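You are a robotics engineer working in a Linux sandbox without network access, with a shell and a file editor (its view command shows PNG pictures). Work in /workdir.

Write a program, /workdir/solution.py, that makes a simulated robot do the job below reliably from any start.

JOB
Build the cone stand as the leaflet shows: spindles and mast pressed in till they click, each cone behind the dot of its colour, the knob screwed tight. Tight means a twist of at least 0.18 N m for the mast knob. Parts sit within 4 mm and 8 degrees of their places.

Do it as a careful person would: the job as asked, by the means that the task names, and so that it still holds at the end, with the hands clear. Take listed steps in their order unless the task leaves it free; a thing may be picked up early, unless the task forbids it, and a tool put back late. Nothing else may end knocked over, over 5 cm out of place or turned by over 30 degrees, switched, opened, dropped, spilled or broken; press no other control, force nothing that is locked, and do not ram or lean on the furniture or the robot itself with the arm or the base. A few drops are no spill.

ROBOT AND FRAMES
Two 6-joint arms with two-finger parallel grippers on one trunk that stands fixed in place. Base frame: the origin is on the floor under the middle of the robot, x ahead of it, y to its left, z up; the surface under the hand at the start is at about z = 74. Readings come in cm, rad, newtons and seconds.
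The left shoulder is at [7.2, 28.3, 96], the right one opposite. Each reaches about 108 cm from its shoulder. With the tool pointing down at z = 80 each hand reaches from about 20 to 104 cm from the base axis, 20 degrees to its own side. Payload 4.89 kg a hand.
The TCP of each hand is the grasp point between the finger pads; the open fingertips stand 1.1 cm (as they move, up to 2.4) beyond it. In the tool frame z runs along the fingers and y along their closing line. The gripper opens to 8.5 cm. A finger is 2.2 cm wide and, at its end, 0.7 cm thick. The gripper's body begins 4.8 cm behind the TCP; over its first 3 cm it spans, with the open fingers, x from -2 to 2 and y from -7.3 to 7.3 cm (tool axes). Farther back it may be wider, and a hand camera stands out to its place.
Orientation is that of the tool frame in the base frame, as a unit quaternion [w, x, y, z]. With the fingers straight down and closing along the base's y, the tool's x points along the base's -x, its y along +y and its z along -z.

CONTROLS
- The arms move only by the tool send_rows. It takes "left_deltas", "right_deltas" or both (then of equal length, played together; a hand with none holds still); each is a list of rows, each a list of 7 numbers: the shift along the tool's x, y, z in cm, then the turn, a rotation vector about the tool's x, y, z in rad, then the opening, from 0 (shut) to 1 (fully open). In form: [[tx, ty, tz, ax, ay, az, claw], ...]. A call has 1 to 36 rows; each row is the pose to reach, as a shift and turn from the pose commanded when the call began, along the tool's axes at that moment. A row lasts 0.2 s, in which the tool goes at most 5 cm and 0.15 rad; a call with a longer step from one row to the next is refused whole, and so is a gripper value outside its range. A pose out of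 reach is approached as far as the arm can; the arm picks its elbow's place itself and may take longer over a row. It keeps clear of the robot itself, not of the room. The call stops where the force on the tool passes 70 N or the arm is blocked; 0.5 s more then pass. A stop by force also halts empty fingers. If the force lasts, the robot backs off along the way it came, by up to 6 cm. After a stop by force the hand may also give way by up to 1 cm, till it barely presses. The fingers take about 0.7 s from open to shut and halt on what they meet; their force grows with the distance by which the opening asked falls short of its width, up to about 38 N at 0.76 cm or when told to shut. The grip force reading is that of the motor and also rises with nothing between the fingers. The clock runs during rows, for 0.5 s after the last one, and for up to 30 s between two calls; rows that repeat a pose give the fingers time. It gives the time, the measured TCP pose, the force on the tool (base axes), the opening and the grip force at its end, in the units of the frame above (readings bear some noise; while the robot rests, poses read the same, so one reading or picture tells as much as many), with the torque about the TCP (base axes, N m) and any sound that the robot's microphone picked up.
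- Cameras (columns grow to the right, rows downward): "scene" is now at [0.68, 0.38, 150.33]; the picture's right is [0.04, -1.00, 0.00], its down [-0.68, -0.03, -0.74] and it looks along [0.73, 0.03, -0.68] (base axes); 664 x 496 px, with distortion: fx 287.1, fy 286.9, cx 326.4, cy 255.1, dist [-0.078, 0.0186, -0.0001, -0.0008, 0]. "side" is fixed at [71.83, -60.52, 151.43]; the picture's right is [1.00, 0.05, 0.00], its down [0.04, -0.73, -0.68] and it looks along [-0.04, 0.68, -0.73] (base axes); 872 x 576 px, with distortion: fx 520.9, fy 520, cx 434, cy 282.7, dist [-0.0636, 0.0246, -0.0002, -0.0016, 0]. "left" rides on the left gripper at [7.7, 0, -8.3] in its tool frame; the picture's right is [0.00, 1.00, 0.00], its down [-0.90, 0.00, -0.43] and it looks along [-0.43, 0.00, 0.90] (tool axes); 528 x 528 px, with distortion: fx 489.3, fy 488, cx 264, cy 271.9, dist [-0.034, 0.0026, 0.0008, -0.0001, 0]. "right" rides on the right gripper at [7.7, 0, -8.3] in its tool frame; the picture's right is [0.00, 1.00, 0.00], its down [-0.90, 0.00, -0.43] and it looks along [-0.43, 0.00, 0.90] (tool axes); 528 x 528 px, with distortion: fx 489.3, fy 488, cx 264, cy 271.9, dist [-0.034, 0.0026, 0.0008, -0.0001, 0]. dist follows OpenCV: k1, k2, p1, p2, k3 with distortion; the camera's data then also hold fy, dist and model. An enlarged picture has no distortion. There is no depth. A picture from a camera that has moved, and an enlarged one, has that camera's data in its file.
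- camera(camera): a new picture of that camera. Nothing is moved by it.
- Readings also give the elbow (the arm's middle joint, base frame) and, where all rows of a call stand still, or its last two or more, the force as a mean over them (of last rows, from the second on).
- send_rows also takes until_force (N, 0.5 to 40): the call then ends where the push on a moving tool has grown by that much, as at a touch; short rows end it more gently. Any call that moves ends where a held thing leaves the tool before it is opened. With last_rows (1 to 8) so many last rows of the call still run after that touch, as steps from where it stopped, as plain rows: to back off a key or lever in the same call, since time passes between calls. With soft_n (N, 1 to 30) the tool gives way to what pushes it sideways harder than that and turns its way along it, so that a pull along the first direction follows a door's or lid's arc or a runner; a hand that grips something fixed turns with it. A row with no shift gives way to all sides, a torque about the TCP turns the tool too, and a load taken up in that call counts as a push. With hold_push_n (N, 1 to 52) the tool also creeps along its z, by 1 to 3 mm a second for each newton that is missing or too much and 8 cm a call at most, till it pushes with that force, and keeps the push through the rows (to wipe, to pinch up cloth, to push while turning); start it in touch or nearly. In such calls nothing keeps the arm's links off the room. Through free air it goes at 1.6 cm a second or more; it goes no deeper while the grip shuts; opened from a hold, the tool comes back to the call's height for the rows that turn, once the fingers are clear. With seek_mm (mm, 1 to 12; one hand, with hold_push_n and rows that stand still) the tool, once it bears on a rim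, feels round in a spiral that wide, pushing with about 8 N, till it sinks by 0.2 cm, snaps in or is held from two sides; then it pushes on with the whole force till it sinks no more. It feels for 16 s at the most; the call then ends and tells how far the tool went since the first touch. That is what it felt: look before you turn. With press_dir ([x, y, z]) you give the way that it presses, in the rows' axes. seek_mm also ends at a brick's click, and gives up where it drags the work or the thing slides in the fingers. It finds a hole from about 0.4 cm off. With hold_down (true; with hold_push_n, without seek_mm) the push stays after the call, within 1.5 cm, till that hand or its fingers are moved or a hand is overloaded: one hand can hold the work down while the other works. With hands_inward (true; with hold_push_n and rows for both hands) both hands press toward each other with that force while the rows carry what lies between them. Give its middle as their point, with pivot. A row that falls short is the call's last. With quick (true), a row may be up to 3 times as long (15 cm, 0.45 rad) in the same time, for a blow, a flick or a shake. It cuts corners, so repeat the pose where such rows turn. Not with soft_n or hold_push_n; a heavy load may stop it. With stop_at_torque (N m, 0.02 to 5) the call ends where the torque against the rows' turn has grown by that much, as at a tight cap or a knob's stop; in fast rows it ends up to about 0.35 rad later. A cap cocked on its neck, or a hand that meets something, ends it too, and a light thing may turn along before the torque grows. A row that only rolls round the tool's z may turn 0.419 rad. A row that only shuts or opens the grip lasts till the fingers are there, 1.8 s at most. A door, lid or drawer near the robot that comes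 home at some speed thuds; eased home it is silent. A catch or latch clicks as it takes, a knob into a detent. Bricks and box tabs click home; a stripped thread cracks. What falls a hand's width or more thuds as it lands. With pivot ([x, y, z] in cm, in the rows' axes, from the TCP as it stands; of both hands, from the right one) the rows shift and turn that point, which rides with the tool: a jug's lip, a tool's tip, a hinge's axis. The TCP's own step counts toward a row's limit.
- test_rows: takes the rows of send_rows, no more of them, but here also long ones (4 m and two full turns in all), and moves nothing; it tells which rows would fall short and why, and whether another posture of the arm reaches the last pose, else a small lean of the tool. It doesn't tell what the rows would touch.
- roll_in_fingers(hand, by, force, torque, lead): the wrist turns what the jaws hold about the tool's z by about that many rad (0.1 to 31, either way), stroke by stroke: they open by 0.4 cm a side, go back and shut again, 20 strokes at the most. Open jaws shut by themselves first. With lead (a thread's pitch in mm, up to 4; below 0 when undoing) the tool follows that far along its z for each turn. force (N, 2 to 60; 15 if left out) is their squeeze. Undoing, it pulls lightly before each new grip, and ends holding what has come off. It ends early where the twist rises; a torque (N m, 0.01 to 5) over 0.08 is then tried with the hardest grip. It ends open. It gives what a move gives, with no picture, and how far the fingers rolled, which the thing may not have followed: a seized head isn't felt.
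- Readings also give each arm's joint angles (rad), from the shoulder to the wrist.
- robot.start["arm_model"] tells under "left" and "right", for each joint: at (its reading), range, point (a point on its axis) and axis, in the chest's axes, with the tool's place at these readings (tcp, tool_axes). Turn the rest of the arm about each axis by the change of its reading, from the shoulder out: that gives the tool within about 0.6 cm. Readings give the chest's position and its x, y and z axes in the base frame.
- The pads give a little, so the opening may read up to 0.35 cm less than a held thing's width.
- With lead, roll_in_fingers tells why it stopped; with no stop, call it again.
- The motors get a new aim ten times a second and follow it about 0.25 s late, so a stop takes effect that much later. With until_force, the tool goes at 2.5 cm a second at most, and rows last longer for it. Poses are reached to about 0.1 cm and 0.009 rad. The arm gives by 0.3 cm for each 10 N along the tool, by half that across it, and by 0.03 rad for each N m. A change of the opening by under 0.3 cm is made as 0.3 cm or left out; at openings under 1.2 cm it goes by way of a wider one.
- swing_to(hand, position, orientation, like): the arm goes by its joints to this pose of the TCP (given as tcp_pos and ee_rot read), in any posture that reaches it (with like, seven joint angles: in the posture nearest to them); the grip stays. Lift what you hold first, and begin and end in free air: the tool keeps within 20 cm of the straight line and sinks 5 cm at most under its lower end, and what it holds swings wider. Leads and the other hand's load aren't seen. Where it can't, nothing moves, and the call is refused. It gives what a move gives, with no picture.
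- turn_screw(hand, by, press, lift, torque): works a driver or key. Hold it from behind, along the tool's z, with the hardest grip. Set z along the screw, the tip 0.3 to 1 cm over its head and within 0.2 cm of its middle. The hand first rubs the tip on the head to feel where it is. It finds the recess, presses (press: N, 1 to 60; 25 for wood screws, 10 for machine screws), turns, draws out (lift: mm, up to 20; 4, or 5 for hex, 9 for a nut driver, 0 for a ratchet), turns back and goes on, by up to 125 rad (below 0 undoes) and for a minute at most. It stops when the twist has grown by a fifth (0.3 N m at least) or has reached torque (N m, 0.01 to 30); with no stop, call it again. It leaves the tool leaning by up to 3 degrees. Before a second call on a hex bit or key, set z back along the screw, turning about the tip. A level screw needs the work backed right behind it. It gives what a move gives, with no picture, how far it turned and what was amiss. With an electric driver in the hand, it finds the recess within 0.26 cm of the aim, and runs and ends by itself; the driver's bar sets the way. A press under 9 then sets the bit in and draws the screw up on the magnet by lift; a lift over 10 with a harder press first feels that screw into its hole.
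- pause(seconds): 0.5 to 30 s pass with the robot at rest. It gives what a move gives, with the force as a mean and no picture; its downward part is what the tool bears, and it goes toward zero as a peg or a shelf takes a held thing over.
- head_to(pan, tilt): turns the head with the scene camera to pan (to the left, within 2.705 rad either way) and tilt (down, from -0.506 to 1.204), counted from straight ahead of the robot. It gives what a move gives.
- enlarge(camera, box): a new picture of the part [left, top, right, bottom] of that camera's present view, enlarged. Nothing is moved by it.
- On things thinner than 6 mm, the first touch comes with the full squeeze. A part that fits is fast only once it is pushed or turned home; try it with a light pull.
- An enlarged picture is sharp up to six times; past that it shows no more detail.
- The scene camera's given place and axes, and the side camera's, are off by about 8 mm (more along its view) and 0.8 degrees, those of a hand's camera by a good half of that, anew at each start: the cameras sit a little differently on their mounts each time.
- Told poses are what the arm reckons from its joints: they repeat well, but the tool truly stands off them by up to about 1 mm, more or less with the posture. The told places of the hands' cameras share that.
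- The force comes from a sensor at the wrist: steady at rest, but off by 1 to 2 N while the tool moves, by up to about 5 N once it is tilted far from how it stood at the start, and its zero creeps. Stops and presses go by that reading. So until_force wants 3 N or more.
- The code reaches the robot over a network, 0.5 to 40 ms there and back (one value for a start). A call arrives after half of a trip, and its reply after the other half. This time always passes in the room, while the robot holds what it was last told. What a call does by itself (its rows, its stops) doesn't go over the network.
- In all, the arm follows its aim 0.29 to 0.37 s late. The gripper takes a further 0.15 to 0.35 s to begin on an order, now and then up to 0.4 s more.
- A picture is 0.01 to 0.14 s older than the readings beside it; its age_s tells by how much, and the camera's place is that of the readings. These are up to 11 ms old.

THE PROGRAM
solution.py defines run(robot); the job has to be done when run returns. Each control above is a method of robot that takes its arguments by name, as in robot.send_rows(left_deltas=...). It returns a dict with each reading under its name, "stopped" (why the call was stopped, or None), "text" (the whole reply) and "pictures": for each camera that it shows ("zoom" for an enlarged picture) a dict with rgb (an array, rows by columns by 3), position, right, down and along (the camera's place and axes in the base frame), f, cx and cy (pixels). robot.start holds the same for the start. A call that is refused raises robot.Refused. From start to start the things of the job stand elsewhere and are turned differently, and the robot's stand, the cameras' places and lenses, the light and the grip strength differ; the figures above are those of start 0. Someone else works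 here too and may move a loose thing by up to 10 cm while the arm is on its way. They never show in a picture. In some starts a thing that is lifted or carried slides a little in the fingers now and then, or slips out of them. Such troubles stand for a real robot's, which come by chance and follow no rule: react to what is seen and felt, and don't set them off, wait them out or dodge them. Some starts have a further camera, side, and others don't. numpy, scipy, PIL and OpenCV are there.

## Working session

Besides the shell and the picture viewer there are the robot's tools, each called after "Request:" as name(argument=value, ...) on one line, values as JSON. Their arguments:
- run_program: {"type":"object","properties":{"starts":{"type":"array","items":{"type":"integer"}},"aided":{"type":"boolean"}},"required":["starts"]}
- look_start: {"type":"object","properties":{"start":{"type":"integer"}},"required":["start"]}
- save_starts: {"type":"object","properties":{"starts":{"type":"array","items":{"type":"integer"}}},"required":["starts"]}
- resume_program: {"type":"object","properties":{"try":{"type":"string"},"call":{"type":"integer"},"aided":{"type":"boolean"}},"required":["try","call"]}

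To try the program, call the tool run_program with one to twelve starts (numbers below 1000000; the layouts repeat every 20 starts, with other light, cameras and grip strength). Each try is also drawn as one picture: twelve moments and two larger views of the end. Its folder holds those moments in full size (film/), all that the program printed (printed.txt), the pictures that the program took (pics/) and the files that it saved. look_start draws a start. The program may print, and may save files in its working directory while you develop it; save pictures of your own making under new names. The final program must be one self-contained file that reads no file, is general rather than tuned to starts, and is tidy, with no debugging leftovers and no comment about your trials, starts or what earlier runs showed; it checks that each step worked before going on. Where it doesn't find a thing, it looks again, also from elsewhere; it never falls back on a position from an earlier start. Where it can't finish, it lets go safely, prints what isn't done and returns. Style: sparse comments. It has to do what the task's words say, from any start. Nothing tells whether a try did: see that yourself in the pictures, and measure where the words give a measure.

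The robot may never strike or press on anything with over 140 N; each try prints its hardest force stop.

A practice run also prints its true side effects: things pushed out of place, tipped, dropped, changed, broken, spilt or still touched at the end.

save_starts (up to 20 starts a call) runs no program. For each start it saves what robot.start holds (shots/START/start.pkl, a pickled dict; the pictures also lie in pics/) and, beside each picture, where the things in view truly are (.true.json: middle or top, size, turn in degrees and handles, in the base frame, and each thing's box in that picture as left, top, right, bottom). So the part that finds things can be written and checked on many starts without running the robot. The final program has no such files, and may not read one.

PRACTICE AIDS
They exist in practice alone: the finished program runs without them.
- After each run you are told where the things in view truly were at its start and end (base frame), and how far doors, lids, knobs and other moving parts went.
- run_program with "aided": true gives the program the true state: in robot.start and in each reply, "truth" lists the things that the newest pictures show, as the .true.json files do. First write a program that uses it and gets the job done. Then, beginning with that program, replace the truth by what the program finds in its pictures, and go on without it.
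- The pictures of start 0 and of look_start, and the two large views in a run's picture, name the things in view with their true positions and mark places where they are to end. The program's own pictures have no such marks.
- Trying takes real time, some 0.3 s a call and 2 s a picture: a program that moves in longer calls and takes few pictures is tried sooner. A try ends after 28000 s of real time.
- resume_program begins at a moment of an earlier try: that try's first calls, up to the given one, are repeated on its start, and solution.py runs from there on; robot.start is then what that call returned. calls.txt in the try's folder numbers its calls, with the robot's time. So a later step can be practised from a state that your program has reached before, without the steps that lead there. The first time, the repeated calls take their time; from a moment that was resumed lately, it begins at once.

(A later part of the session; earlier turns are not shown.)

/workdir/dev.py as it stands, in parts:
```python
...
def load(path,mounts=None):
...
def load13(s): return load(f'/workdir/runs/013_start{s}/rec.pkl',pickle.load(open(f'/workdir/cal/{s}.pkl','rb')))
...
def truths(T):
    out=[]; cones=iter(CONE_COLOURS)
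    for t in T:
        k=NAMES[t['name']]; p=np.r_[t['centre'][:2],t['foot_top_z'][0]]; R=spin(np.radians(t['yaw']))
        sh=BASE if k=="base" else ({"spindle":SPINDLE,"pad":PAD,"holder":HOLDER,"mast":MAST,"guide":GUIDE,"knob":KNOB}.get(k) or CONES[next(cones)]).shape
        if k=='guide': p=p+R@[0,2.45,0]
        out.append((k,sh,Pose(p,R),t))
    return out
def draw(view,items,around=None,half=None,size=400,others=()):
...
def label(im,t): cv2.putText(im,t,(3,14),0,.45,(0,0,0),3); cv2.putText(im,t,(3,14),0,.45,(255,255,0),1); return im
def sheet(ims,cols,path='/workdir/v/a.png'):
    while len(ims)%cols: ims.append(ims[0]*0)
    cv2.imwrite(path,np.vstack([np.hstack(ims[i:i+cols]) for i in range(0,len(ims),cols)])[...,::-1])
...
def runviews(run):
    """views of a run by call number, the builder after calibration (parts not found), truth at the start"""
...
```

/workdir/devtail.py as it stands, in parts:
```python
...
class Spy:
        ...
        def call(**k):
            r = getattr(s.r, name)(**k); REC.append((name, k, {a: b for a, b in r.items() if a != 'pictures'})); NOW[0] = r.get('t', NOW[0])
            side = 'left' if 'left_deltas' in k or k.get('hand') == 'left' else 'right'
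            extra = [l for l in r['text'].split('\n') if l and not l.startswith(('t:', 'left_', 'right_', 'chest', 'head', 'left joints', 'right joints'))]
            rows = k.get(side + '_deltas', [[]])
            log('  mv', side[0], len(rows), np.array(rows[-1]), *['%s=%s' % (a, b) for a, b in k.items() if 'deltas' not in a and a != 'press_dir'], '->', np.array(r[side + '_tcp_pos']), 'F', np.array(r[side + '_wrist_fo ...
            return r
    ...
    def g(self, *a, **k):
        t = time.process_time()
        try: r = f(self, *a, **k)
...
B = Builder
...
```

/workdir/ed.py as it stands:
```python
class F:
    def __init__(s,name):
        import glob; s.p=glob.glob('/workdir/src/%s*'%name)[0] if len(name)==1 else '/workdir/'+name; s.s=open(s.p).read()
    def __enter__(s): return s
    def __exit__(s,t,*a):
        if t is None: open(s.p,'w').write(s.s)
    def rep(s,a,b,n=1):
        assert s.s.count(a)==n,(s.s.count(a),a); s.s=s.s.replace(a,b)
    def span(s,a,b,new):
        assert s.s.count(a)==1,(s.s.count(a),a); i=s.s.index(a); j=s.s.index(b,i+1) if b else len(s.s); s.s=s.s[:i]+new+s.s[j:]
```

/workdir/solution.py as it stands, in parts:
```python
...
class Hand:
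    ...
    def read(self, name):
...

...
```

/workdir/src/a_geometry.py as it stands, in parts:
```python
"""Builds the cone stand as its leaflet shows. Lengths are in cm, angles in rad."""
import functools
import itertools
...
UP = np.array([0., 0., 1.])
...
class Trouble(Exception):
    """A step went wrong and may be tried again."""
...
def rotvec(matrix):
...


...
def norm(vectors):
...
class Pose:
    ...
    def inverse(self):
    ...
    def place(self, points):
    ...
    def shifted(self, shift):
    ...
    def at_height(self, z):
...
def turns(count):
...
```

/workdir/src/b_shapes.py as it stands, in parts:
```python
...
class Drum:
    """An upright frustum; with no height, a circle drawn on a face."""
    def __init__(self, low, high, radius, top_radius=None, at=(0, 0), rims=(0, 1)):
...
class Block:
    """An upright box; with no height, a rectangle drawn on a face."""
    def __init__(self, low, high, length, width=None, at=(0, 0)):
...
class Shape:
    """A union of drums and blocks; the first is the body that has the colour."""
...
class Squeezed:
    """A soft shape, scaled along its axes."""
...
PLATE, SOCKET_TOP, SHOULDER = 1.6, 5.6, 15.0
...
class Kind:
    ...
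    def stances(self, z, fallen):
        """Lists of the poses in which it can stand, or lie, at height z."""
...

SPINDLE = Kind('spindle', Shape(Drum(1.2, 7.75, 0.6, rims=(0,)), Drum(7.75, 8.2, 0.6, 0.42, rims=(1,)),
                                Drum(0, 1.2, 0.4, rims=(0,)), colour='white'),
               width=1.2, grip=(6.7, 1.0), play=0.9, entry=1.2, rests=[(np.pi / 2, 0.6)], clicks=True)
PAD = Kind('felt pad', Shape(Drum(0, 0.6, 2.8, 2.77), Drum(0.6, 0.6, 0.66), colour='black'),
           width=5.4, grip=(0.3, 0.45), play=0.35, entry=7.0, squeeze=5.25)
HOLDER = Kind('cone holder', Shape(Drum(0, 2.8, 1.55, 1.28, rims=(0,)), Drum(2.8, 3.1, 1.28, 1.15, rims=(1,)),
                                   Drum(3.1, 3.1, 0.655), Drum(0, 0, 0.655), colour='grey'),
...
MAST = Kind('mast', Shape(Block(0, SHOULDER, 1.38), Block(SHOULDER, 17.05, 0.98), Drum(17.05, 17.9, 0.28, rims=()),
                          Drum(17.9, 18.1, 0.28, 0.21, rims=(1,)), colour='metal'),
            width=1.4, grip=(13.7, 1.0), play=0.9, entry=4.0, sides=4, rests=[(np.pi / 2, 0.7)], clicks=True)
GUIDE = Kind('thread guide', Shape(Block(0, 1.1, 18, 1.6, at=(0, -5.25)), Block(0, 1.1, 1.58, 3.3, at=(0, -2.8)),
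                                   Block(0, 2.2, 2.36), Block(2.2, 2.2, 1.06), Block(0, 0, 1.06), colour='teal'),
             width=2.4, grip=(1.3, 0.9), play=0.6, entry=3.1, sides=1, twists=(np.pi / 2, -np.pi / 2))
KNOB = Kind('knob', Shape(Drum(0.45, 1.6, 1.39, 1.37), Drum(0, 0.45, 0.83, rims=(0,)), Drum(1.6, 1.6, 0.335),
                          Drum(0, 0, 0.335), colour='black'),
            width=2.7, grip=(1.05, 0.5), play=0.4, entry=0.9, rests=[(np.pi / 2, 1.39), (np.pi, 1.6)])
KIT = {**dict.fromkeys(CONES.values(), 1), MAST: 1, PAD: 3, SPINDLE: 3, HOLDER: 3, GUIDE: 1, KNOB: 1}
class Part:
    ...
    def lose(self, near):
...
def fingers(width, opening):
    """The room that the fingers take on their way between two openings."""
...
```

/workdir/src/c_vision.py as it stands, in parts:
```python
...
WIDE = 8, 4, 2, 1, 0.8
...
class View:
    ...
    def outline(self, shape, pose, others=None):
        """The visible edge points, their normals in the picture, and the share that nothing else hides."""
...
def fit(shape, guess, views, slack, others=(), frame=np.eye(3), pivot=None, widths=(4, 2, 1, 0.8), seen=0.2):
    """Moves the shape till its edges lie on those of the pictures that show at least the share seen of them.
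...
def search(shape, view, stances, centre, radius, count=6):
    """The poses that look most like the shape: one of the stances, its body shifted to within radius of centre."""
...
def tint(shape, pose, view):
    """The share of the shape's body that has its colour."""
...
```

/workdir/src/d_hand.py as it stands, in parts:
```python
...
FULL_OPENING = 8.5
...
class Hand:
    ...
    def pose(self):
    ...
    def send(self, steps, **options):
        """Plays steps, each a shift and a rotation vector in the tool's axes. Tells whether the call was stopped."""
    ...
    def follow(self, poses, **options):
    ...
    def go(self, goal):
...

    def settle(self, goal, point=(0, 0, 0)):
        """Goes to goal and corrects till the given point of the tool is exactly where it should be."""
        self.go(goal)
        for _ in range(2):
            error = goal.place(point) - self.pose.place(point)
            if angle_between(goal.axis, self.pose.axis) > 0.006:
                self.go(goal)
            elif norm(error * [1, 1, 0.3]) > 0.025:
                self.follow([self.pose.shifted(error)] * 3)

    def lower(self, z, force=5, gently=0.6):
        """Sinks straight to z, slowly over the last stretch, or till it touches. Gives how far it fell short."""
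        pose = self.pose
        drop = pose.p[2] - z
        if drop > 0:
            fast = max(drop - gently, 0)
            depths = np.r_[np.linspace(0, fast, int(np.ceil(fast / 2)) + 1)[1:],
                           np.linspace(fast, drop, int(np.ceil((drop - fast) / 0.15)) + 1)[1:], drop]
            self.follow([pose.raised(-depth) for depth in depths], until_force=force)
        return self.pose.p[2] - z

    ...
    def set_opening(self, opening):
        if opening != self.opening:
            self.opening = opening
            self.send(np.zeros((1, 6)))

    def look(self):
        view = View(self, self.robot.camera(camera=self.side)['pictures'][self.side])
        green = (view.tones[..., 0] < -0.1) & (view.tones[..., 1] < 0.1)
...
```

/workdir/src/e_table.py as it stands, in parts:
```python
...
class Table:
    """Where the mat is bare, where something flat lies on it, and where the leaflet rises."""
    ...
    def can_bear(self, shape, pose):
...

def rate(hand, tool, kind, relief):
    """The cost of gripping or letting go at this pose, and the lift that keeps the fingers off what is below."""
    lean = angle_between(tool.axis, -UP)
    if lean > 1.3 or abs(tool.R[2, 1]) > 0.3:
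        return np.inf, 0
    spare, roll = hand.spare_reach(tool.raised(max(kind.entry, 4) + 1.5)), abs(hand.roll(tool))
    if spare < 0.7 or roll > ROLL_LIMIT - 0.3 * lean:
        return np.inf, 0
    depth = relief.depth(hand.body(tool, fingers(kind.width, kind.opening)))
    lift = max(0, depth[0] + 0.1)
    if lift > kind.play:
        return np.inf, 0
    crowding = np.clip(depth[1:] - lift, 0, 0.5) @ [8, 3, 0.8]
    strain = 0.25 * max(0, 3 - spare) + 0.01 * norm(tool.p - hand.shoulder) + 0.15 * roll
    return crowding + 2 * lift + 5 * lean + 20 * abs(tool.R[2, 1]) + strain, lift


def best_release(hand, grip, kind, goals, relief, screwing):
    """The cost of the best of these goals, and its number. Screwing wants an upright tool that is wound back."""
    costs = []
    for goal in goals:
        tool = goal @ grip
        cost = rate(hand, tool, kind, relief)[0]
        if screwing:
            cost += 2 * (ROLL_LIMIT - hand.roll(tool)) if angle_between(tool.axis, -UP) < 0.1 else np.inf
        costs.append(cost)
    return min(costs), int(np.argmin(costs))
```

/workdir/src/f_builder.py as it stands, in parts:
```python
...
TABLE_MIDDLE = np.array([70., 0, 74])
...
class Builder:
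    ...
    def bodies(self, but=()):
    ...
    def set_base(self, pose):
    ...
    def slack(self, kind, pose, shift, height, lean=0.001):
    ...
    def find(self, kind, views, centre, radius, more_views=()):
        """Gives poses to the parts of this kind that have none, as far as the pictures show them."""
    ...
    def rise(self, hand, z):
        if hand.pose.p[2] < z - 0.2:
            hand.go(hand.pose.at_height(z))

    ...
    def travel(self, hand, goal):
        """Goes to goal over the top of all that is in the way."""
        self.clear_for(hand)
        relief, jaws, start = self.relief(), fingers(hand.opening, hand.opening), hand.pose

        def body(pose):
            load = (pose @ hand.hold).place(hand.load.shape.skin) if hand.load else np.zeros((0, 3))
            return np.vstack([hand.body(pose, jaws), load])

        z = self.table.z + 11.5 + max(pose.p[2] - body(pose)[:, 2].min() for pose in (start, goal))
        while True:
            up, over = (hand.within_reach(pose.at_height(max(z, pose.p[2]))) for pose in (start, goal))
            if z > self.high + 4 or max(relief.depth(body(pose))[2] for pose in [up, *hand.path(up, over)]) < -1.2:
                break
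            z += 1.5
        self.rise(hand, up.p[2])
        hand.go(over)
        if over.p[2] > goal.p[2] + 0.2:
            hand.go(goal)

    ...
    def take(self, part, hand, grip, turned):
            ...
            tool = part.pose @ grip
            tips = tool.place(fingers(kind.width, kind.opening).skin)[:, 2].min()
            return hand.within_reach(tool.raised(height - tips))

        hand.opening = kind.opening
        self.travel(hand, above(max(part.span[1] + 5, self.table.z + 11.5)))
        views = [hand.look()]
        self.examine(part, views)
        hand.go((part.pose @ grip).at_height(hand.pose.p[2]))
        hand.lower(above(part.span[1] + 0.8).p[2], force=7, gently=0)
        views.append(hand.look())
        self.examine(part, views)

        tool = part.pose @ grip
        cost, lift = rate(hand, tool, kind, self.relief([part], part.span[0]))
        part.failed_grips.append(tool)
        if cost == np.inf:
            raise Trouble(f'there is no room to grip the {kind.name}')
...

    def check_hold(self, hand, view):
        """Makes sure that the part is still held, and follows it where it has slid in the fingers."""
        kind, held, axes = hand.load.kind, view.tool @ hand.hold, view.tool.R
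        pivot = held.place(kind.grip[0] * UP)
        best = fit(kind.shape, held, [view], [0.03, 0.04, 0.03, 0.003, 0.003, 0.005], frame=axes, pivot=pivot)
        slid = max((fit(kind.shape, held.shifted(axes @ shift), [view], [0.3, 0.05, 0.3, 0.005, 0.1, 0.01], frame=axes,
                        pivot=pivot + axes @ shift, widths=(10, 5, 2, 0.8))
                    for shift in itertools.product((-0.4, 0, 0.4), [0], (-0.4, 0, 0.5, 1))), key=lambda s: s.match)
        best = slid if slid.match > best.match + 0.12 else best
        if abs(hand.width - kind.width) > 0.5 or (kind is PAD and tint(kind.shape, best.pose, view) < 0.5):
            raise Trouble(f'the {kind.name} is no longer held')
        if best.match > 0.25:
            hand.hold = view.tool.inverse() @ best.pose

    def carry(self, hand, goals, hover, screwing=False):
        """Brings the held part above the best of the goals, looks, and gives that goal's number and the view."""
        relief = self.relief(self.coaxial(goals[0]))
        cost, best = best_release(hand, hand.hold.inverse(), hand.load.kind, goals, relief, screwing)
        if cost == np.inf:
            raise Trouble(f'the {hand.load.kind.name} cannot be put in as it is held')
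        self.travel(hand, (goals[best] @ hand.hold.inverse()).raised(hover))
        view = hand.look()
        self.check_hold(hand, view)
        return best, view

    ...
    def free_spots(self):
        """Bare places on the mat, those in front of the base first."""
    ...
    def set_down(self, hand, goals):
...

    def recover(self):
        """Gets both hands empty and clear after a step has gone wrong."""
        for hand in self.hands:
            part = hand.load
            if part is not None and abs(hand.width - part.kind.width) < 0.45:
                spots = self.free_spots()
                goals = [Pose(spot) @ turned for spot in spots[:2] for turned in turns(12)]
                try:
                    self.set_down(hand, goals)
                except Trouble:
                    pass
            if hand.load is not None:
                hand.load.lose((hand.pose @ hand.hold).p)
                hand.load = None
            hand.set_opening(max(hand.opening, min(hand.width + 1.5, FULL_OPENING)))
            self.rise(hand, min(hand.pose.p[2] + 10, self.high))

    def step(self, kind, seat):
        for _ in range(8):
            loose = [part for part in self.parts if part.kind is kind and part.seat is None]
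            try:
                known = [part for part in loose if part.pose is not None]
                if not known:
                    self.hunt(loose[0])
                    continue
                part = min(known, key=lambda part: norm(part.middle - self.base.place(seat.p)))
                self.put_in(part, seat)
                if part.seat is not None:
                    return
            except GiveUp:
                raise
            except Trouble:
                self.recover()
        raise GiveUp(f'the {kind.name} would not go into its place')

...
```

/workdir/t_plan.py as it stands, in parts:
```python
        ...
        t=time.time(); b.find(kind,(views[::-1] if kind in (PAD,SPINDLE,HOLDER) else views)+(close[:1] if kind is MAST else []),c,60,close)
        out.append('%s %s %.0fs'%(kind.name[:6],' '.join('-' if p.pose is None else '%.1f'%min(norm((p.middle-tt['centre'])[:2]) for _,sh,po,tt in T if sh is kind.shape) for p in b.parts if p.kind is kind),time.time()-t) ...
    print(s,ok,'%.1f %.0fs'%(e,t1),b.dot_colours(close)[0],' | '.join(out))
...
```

```bash
cd /workdir && python3 - <<'E'
from ed import F
with F('f') as f:
    f.span('    def check_hold','    def carry','''    def check_hold(self, hand, view):
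        """Makes sure that the part is still held, and follows it where it has slid in the fingers."""
        kind, held, axes = hand.load.kind, view.tool @ hand.hold, view.tool.R
        shape, pivot = SQUEEZED_PAD if kind is PAD else kind.shape, held.place(kind.grip[0] * UP)
        best = fit(shape, held, [view], [0.03, 0.04, 0.03, 0.003, 0.003, 0.005], frame=axes, pivot=pivot)
        slid = max((fit(shape, held.shifted(axes @ shift), [view], [0.3, 0.05, 0.3, 0.005, 0.1, 0.01], frame=axes,
                        pivot=pivot + axes @ shift, widths=(10, 5, 2, 0.8))
                    for shift in itertools.product((-0.4, 0, 0.4), [0], (-0.4, 0, 0.5, 1))), key=lambda s: s.match)
        best = slid if slid.match > best.match + 0.12 else best
        if abs(hand.width - kind.width) > 0.5 or (kind is PAD and tint(kind.shape, best.pose, view) < 0.5):
            hand.load.lose(held.p)
            hand.load = None
            raise Trouble(f'the {kind.name} is no longer held')
        if best.match > 0.25:
            hand.hold = view.tool.inverse() @ best.pose

''')
    f.span('    def recover','    def step','''    def recover(self):
        """Gets both hands empty and clear after a step has gone wrong."""
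        for hand in self.hands:
            with contextlib.suppress(Trouble):
                if hand.load:
                    self.check_hold(hand, hand.look())
                    self.set_down(hand, [Pose(spot) @ turned for spot in self.free_spots()[:2] for turned in turns(12)])
            if hand.load:
                hand.load.lose((hand.pose @ hand.hold).p)
                hand.load = None
            with contextlib.suppress(Trouble):
                hand.set_opening(max(hand.opening, min(hand.width + 1.5, FULL_OPENING)))
                self.rise(hand, min(hand.pose.p[2] + 10, self.high))

''')
    f.rep('''        hand.go((part.pose @ grip).at_height(hand.pose.p[2]))
''','''        hand.settle((part.pose @ grip).at_height(hand.pose.p[2]), within=0.3)
''')
    f.rep('''        if hand.pose.p[2] < z - 0.2:
''','''        if hand.pose.p[2] < z - 0.7:
''')
    f.rep('''        if over.p[2] > goal.p[2] + 0.2:
''','''        if over.p[2] > goal.p[2] + 1:
''')
with F('a') as f: f.rep('import functools','import contextlib\nimport functools')
with F('b') as f:
    f.rep('''HOLDER = Kind''','''SQUEEZED_PAD = Squeezed(PAD.shape, [0.99, 0.955, 1])
HOLDER = Kind''')
with F('d') as f:
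    f.span('    def settle','    def lower','''    def settle(self, goal, point=(0, 0, 0), within=0.08):
        """Goes to goal and corrects till the given point of the tool is where it should be."""
        for _ in range(3):
            error = goal.place(point) - self.pose.place(point)
            if norm(rotvec(goal.R @ self.pose.R.T)) > 0.011 or norm(error) > 1:
                self.go(goal)
            elif norm(error * [1, 1, 0.3]) > within:
                self.follow([self.pose.shifted(error)] * 3)

''')
    f.rep('''            self.opening = opening
            self.send(np.zeros((1, 6)))
''','''            self.opening = opening
            for _ in range(3):
                if not self.send(np.zeros((1, 6))):
                    break
''')
with F('e') as f:
    f.rep('def rate(hand, tool, kind, relief):','def rate(hand, tool, kind, relief, extra_play=0.):')
    f.rep('if lift > kind.play:','if lift > kind.play + extra_play:')
    f.rep('cost = rate(hand, tool, kind, relief)[0]','cost = rate(hand, tool, kind, relief, 0.4)[0]')
E
cat > t_find.py <<'E'
from dev import *
class Rb: pass
for s in sys.argv[1:]:
    if s.isdigit():
        start,H,V=load13(int(s)); T=truths(start['truth']); Rb.start=start; b=Builder(Rb)
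        views=[v for v in V if v.tag=='survey']; close=[v for v in V if v.tag=='cal']; b.set_base(T[0][2]); b.table=Table(V,b.base)
    else: b,V,T=runviews(s); views,close=b.views,b.close
    out=[]
    for kind in KIT:
        if kind is MAST and s.isdigit(): b.parts[3].pose=[po for _,sh,po,tt in T if sh is kind.shape][0]; continue
        t=time.time(); b.find(kind,views[::-1] if kind in (PAD,SPINDLE,HOLDER) else views,TABLE_MIDDLE,60,close)
        out.append('%s %s %.0fs'%(kind.name[:6],' '.join('-' if p.pose is None else '%.1f'%min(norm((p.middle-tt['centre'])[:2]) for _,sh,po,tt in T if sh is kind.shape) for p in b.parts if p.kind is kind),time.time()-t))
    print(s[-8:],' | '.join(out),flush=True)
E
(timeout 500 python3 t_find.py runs/014_start7 0 1 2 3 4 5 > /tmp/a.txt 2>&1 & timeout 500 python3 t_find.py runs/014_start16 11 16 8 9 13 18 > /tmp/b.txt 2>&1; wait); cat /tmp/a.txt /tmp/b.txt
```

```text
4_start7 red co 0.1 0s | yellow 0.1 1s | blue c 0.0 0s | mast 0.4 2s | felt p 0.1 0.1 0.0 1s | spindl 0.2 0.1 0.0 2s | cone h 0.0 0.0 0.1 2s | thread 0.1 12s | knob 0.0 0s
0 red co 0.1 0s | yellow 0.2 1s | blue c 0.1 0s | felt p 0.1 0.1 0.1 1s | spindl 0.0 0.0 0.1 1s | cone h 0.0 0.1 0.0 1s | thread 0.2 4s | knob 0.1 0s
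1 red co 0.1 0s | yellow 0.2 0s | blue c 0.1 0s | felt p 0.1 0.1 0.1 1s | spindl 0.1 0.1 0.2 1s | cone h 0.1 0.0 0.1 1s | thread 0.1 4s | knob 0.1 0s
2 red co 0.0 0s | yellow 0.1 0s | blue c 0.1 0s | felt p 0.1 0.1 0.1 1s | spindl 0.2 0.1 0.1 1s | cone h 0.1 0.2 0.0 1s | thread 0.1 4s | knob 0.1 0s
3 red co 0.0 0s | yellow 0.1 1s | blue c 0.1 0s | felt p 0.1 0.1 0.1 1s | spindl 0.0 0.0 0.1 2s | cone h 0.1 0.1 0.1 0s | thread 0.1 2s | knob 0.1 0s
4 red co 0.1 0s | yellow 0.1 1s | blue c 0.1 0s | felt p 0.2 0.2 0.2 1s | spindl - - - 21s | cone h 0.2 0.2 0.1 1s | thread 0.0 4s | knob 0.1 0s
5 red co 0.1 0s | yellow 0.1 0s | blue c 0.1 0s | felt p 0.1 0.1 0.1 1s | spindl 0.1 0.2 0.1 21s | cone h 0.1 0.2 0.1 1s | thread 0.0 6s | knob 0.1 0s
_start16 red co 0.1 0s | yellow 0.1 0s | blue c 0.1 0s | mast - 81s | felt p 0.0 0.1 0.0 1s | spindl 0.1 0.0 0.3 1s | cone h 0.1 0.1 0.0 14s | thread 0.1 4s | knob 0.1 0s
11 red co 0.1 0s | yellow 0.2 0s | blue c 0.0 0s | felt p 0.1 0.1 0.1 1s | spindl 0.1 0.1 0.1 1s | cone h 0.1 0.1 0.1 5s | thread 0.1 5s | knob 0.1 0s
16 red co 0.1 0s | yellow 0.2 0s | blue c 0.1 0s | felt p 0.1 0.1 0.1 1s | spindl 0.1 0.1 0.1 2s | cone h 0.1 0.1 0.1 8s | thread 0.1 4s | knob 0.1 0s
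8 red co 0.1 0s | yellow 0.0 1s | blue c 0.1 0s | felt p 0.1 0.1 0.1 1s | spindl 0.1 0.1 0.1 2s | cone h 0.1 0.1 0.1 1s | thread 0.1 7s | knob 0.1 0s
9 red co 0.1 0s | yellow 0.1 1s | blue c 0.1 0s | felt p 0.0 0.1 0.1 1s | spindl 0.0 0.1 0.1 22s | cone h 0.1 0.1 0.1 1s | thread 0.1 4s | knob 0.1 0s
13 red co 0.1 1s | yellow 0.3 1s | blue c 0.1 1s | felt p 0.0 0.1 0.0 1s | spindl 0.1 0.0 0.0 2s | cone h 0.1 0.1 0.1 1s | thread 0.0 4s | knob 0.0 0s
18 red co 0.2 0s | yellow 0.1 1s | blue c 0.2 0s | felt p 0.1 0.1 0.1 1s | spindl 0.1 0.0 0.1 2s | cone h 0.1 0.2 0.1 1s | thread 0.2 4s | knob 0.1 0s
```

```bash
cd /workdir && cat > t_why.py <<'E'
from dev import *
class Rb: pass
ims=[]
for s,name in [a.split(':') for a in sys.argv[1:]]:
    kind=eval(name)
    if s.isdigit():
        start,H,V=load13(int(s)); T=truths(start['truth']); Rb.start=start; b=Builder(Rb)
        views=[v for v in V if v.tag=='survey']; close=[v for v in V if v.tag=='cal']; b.set_base(T[0][2]); b.table=Table(V,b.base)
    else: b,V,T=runviews(s); views,close=b.views,b.close
    for _,sh,po,tt in T:
        if sh is not kind.shape: continue
        sl=b.slack(kind,po,.7,1); g=fit(sh,po,views+close,sl,b.bodies(),widths=WIDE,seen=.5); out=[]
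        for i,v in enumerate(views+close):
            if v.outline(sh,po,[])[2]>.5:
                f=fit(sh,po,[v],sl,b.bodies(),seen=.4); ps=search(sh,v,kind.stances(74.6,False)[0],TABLE_MIDDLE,60) if i<len(views) else []
                out.append('v%d %.2f/%.2f t%.1f r%s'%(i,f.match,f.worst,tint(sh,f.pose,v),[k for k,p in enumerate(ps) if norm(p.p-po.p)<1][:1]))
                if len(ims)<12 and i<len(views): ims.append(label(draw(v,[(sh,g.pose)],po.place(sh.middle),sh.radius,250),s[-7:]+' v%d'%i))
        print(s,'%.2f/%.2f'%(g.match,g.worst),g.pose.p-po.p,b.table.can_bear(sh,g.pose),' | '.join(out))
sheet(ims,6)
E
python3 t_why.py runs/014_start16:MAST runs/014_start7:MAST 4:SPINDLE 5:SPINDLE 9:SPINDLE
```

```text
runs/014_start16 0.39/0.29 [0.008 0.121 0.045] True v0 0.39/0.23 t1.0 r[] | v1 0.42/0.38 t1.0 r[0]
runs/014_start7 0.54/0.41 [ 0.624 -0.016 -0.633] True v1 0.54/0.41 t1.0 r[0]
4 0.46/0.22 [-0.107 -0.031  0.057] True v3 0.45/0.33 t1.0 r[1] | v4 0.57/0.46 t0.6 r[0] | v5 0.34/0.17 t0.8 r[]
4 0.45/0.27 [-0.119 -0.031 -0.057] True v3 0.49/0.39 t0.9 r[0] | v4 0.54/0.44 t0.5 r[3]
4 0.38/0.28 [-0.138 -0.008 -0.024] True v3 0.41/0.34 t0.7 r[2] | v4 0.53/0.47 t0.5 r[2]
5 0.35/0.25 [-0.102 -0.016 -0.092] True v3 0.51/0.42 t1.0 r[1] | v4 0.46/0.41 t0.9 r[0] | v5 0.43/0.36 t1.0 r[2]
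5 0.40/0.35 [-0.164  0.1   -0.142] True v3 0.40/0.35 t1.0 r[0] | v4 0.48/0.42 t1.0 r[1] | v5 0.46/0.40 t1.0 r[1]
5 0.42/0.36 [-0.018  0.109 -0.188] True v3 0.49/0.45 t1.0 r[2] | v4 0.50/0.45 t1.0 r[2] | v5 0.51/0.43 t1.0 r[0]
9 0.44/0.40 [-0.048  0.085 -0.073] True v3 0.51/0.46 t1.0 r[2] | v4 0.50/0.46 t1.0 r[0]
9 0.46/0.29 [-0.055  0.027 -0.09 ] True v3 0.48/0.34 t1.0 r[0] | v4 0.53/0.41 t1.0 r[1]
9 0.51/0.47 [-0.004 -0.    -0.126] True v3 0.51/0.46 t1.0 r[1] | v4 0.57/0.52 t1.0 r[2]
```

View /workdir/v/a.png

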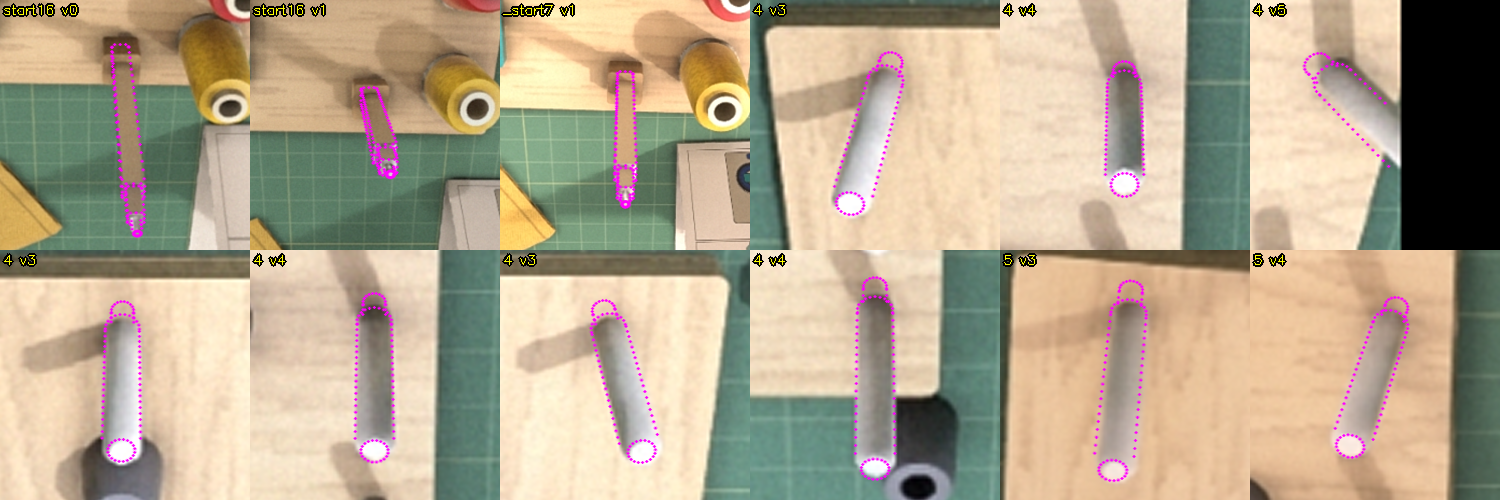

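```bash
cd /workdir && python3 - <<'E'
from ed import F
with F('b') as f:
    f.rep('''    def __init__(self, low, high, length, width=None, at=(0, 0)):
''','''    def __init__(self, low, high, length, width=None, at=(0, 0), buried=False):
''')
    f.rep('''        self.middle = np.r_[at, (low + high) / 2]
        self.solid = high > low
''','''        self.middle = np.r_[at, (low + high) / 2]
        self.solid, self.buried = high > low, buried
''')
    f.rep('''            if np.count_nonzero(start - end) == 1 and norm(start - end) > 0.5:
''','''            if np.count_nonzero(start - end) == 1 and norm(start - end) > 0.5 and not (self.buried and end[2] < 0):
''')
    f.rep('''Shape(Drum(1.2, 7.75, 0.6, rims=(0,)), Drum(7.75, 8.2, 0.6, 0.42, rims=(1,)),
                                Drum(0, 1.2, 0.4, rims=(0,)), colour='white'),''','''Shape(Drum(1.2, 7.75, 0.6, rims=(0,)), Drum(7.75, 8.2, 0.6, 0.42, rims=(1,)),
                                Drum(0, 1.2, 0.4, rims=()), colour='white'),''')
    f.rep('''Shape(Block(0, SHOULDER, 1.38), Block(SHOULDER, 17.05, 0.98), Drum(17.05, 17.9, 0.28, rims=()),
                          Drum(17.9''','''Shape(Block(0, SHOULDER, 1.38, buried=True), Block(SHOULDER, 17.05, 0.98),
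                          Drum(17.05, 17.9, 0.28, rims=()), Drum(17.9''')
with F('f') as f:
    f.rep("found.append((sighting.worst - 0.07 * doubts, sighting.pose))","found.append(((first.worst + 2 * sighting.worst) / 3 - 0.07 * doubts, sighting.pose))")
E
python3 t_why.py runs/014_start16:MAST runs/014_start7:MAST 4:SPINDLE 5:SPINDLE 9:SPINDLE; sed -i 's/Drum(7.75, 8.2, 0.6, 0.42, rims=(1,))/Drum(7.75, 8.2, 0.6, 0.42)/' src/b_shapes.py;  python3 t_why.py 4:SPINDLE 5:SPINDLE 9:SPINDLE
```

```text
runs/014_start16 0.40/0.29 [0.008 0.12  0.047] True v0 0.41/0.24 t1.0 r[0] | v1 0.42/0.38 t1.0 r[0]
runs/014_start7 0.54/0.43 [ 0.257 -0.015 -0.16 ] True v1 0.54/0.43 t1.0 r[0]
4 0.51/0.32 [-0.116 -0.04   0.026] True v3 0.52/0.42 t1.0 r[1] | v4 0.64/0.57 t0.6 r[0] | v5 0.43/0.33 t0.8 r[]
4 0.50/0.33 [-0.121 -0.031 -0.05 ] True v3 0.55/0.46 t0.9 r[0] | v4 0.60/0.56 t0.5 r[3]
4 0.43/0.33 [-0.14  -0.006 -0.035] True v3 0.47/0.40 t0.7 r[2] | v4 0.60/0.55 t0.5 r[2]
5 0.39/0.33 [-0.105 -0.017 -0.108] True v3 0.56/0.48 t1.0 r[1] | v4 0.53/0.45 t0.9 r[0] | v5 0.46/0.33 t1.0 r[2]
5 0.45/0.40 [-0.158  0.1   -0.138] True v3 0.45/0.38 t1.0 r[2] | v4 0.54/0.48 t1.0 r[1] | v5 0.51/0.47 t1.0 r[1]
5 0.48/0.41 [-0.02   0.106 -0.198] True v3 0.56/0.52 t1.0 r[0] | v4 0.56/0.50 t1.0 r[2] | v5 0.58/0.53 t1.0 r[0]
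9 0.51/0.45 [-0.06   0.078 -0.088] True v3 0.59/0.52 t1.0 r[2] | v4 0.54/0.49 t1.0 r[1]
9 0.53/0.38 [-0.054  0.026 -0.093] True v3 0.56/0.45 t1.0 r[1] | v4 0.60/0.52 t1.0 r[2]
9 0.56/0.53 [-0.004 -0.001 -0.13 ] True v3 0.58/0.50 t1.0 r[0] | v4 0.61/0.56 t1.0 r[0]
4 0.46/0.25 [-0.117 -0.041  0.026] True v3 0.49/0.33 t1.0 r[1] | v4 0.55/0.44 t0.6 r[0]
4 0.44/0.24 [-0.117 -0.03  -0.052] True v3 0.49/0.35 t0.9 r[2] | v4 0.53/0.43 t0.5 r[3]
4 0.40/0.27 [-0.14  -0.005 -0.034] True v3 0.43/0.37 t0.7 r[3] | v4 0.54/0.47 t0.5 r[1]
5 0.35/0.33 [-0.091 -0.017 -0.112] True v3 0.50/0.43 t1.0 r[2] | v4 0.47/0.43 t0.9 r[0] | v5 0.42/0.27 t1.0 r[1]
5 0.40/0.32 [-0.151  0.103 -0.132] True v3 0.40/0.37 t1.0 r[1] | v4 0.48/0.43 t1.0 r[2] | v5 0.31/0.21 t1.0 r[2]
5 0.43/0.36 [-0.018  0.107 -0.197] True v3 0.48/0.44 t1.0 r[0] | v4 0.51/0.46 t1.0 r[1] | v5 0.52/0.42 t1.0 r[0]
9 0.44/0.36 [-0.061  0.079 -0.082] True v3 0.53/0.45 t1.0 r[2] | v4 0.45/0.38 t1.0 r[0]
9 0.46/0.29 [-0.052  0.025 -0.094] True v3 0.49/0.32 t1.0 r[1] | v4 0.51/0.38 t1.0 r[2]
9 0.49/0.44 [-0.008 -0.004 -0.13 ] True v3 0.50/0.45 t1.0 r[0] | v4 0.54/0.50 t1.0 r[1]
```

```bash
cd /workdir && sed -i 's/Drum(7.75, 8.2, 0.6, 0.42)/Drum(7.75, 8.2, 0.6, 0.42, rims=(1,))/' src/b_shapes.py && cat > mk.py <<'E'
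import glob,sys
s=''.join(open(f).read() for f in sorted(glob.glob('/workdir/src/*.py')))
if 'final' not in sys.argv:
    s+=open('/workdir/devtail.py').read()
    for a in sys.argv[1:]:
        if a.startswith('only='): s+='\n_st=B.step\nB.step=lambda s,k,seat: _st(s,k,seat) if k in (%s,) else None\n'%a[5:]
        if a.startswith('add='): s+=open('/workdir/'+a[4:]).read()
open('/workdir/solution.py','w').write(s); compile(s,'solution.py','exec'); print(s.count('\n'),'lines')
E
python3 mk.py only=MAST,GUIDE,KNOB
```

```text
1405 lines
```

Request:
run_program(starts=[7,0])

```text
start 7: the program ran to its end; ended at 307 s after 169 calls; force stops 0; side effects: none; picture: runs/015_start7/film.png
truly, at the start (base frame, cm): cone stand base middle [69.8, -2.7, 76.8], turned -78.0 degrees; felt pad middle [58.3, 16.9, 76.8], turned -92.0 degrees; cone holder middle [64.2, 37.8, 75.5], turned 90.0 degrees; felt pad middle [66.8, 16.6, 76.8], turned -92.0 degrees; cone holder middle [67.0, 24.6, 77.2], turned -92.0 degrees; felt pad middle [75.3, 16.3, 76.8], turned -92.0 degrees; cone holder middle [50.3, 19.6, 75.5], turned 48.0 degrees; embroidery cone middle [69.9, -21.8, 79.0], turned -92.0 degrees; embroidery cone middle [78.7, -22.1, 79.0], turned -92.0 degrees; embroidery cone middle [61.1, -21.6, 79.0], turned -92.0 degrees; thread guide middle [69.5, -37.5, 75.9], turned -2.0 degrees; spindle middle [58.7, 30.6, 78.6], turned -92.0 degrees; spindle middle [67.2, 30.4, 78.6], turned -92.0 degrees; spindle middle [75.7, 30.1, 78.6], turned -92.0 degrees; square mast middle [79.7, -29.4, 83.8], turned -92.0 degrees; mast knob middle [60.7, -30.9, 75.6], turned -92.0 degrees
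truly, at the end (base frame, cm): cone stand base middle [69.8, -2.7, 76.8], turned -78.0 degrees; felt pad middle [58.3, 16.9, 76.8], turned -92.0 degrees; cone holder middle [64.2, 37.8, 75.5], turned 90.0 degrees; felt pad middle [66.8, 16.6, 76.8], turned -92.0 degrees; cone holder middle [67.0, 24.6, 77.2], turned -92.0 degrees; felt pad middle [75.3, 16.3, 76.8], turned -92.0 degrees; cone holder middle [50.3, 19.6, 75.5], turned 48.0 degrees; embroidery cone middle [69.9, -21.8, 79.0], turned -92.0 degrees; embroidery cone middle [78.7, -22.1, 79.0], turned -92.0 degrees; embroidery cone middle [61.1, -21.6, 79.0], turned -92.0 degrees; thread guide middle [71.2, -2.3, 91.7], turned -82.0 degrees; spindle middle [58.7, 30.6, 78.6], turned -92.0 degrees; spindle middle [67.2, 30.4, 78.6], turned -92.0 degrees; spindle middle [75.7, 30.1, 78.6], turned -92.0 degrees; square mast middle [73.6, -1.9, 84.7], turned -81.0 degrees; mast knob middle [73.6, -1.9, 93.6], turned -3.0 degrees

start 0: the program ran to its end; ended at 311 s after 155 calls; force stops 0; side effects: none; picture: runs/015_start0/film.png
truly, at the start (base frame, cm): cone stand base middle [78.7, 5.8, 76.8], turned -102.0 degrees; felt pad middle [70.6, 26.5, 76.8], turned -93.0 degrees; cone holder middle [63.3, 33.1, 75.5], turned 1.0 degrees; felt pad middle [79.1, 26.0, 76.8], turned -93.0 degrees; cone holder middle [79.6, 34.0, 77.2], turned -93.0 degrees; felt pad middle [87.6, 25.5, 76.8], turned -93.0 degrees; cone holder middle [92.4, 0.5, 75.5], turned 61.0 degrees; embroidery cone middle [77.5, -12.7, 79.0], turned -88.0 degrees; embroidery cone middle [86.3, -12.3, 79.0], turned -88.0 degrees; embroidery cone middle [68.7, -13.0, 79.0], turned -88.0 degrees; thread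 guide middle [78.1, -28.3, 75.9], turned 2.0 degrees; spindle middle [71.5, 40.3, 78.6], turned -93.0 degrees; spindle middle [80.0, 39.8, 78.6], turned -93.0 degrees; spindle middle [88.4, 39.3, 78.6], turned -93.0 degrees; square mast middle [87.8, -19.6, 83.8], turned -88.0 degrees; mast knob middle [68.9, -22.3, 75.6], turned -88.0 degrees
truly, at the end (base frame, cm): cone stand base middle [78.7, 5.8, 76.8], turned -102.0 degrees; felt pad middle [70.6, 26.5, 76.8], turned -93.0 degrees; cone holder middle [63.3, 33.1, 75.5], turned 1.0 degrees; felt pad middle [79.1, 26.0, 76.8], turned -93.0 degrees; cone holder middle [79.6, 34.0, 77.2], turned -93.0 degrees; felt pad middle [87.6, 25.5, 76.8], turned -93.0 degrees; cone holder middle [92.4, 0.5, 75.5], turned 61.0 degrees; embroidery cone middle [77.5, -12.7, 79.0], turned -88.0 degrees; embroidery cone middle [86.3, -12.3, 79.0], turned -88.0 degrees; embroidery cone middle [68.7, -13.0, 79.0], turned -88.0 degrees; thread guide middle [80.2, 5.5, 91.7], turned -102.0 degrees; spindle middle [71.5, 40.3, 78.6], turned -93.0 degrees; spindle middle [80.0, 39.8, 78.6], turned -93.0 degrees; spindle middle [88.4, 39.3, 78.6], turned -93.0 degrees; square mast middle [82.5, 5.0, 84.7], turned -102.0 degrees; mast knob middle [82.5, 5.0, 93.6], turned 81.0 degrees
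```

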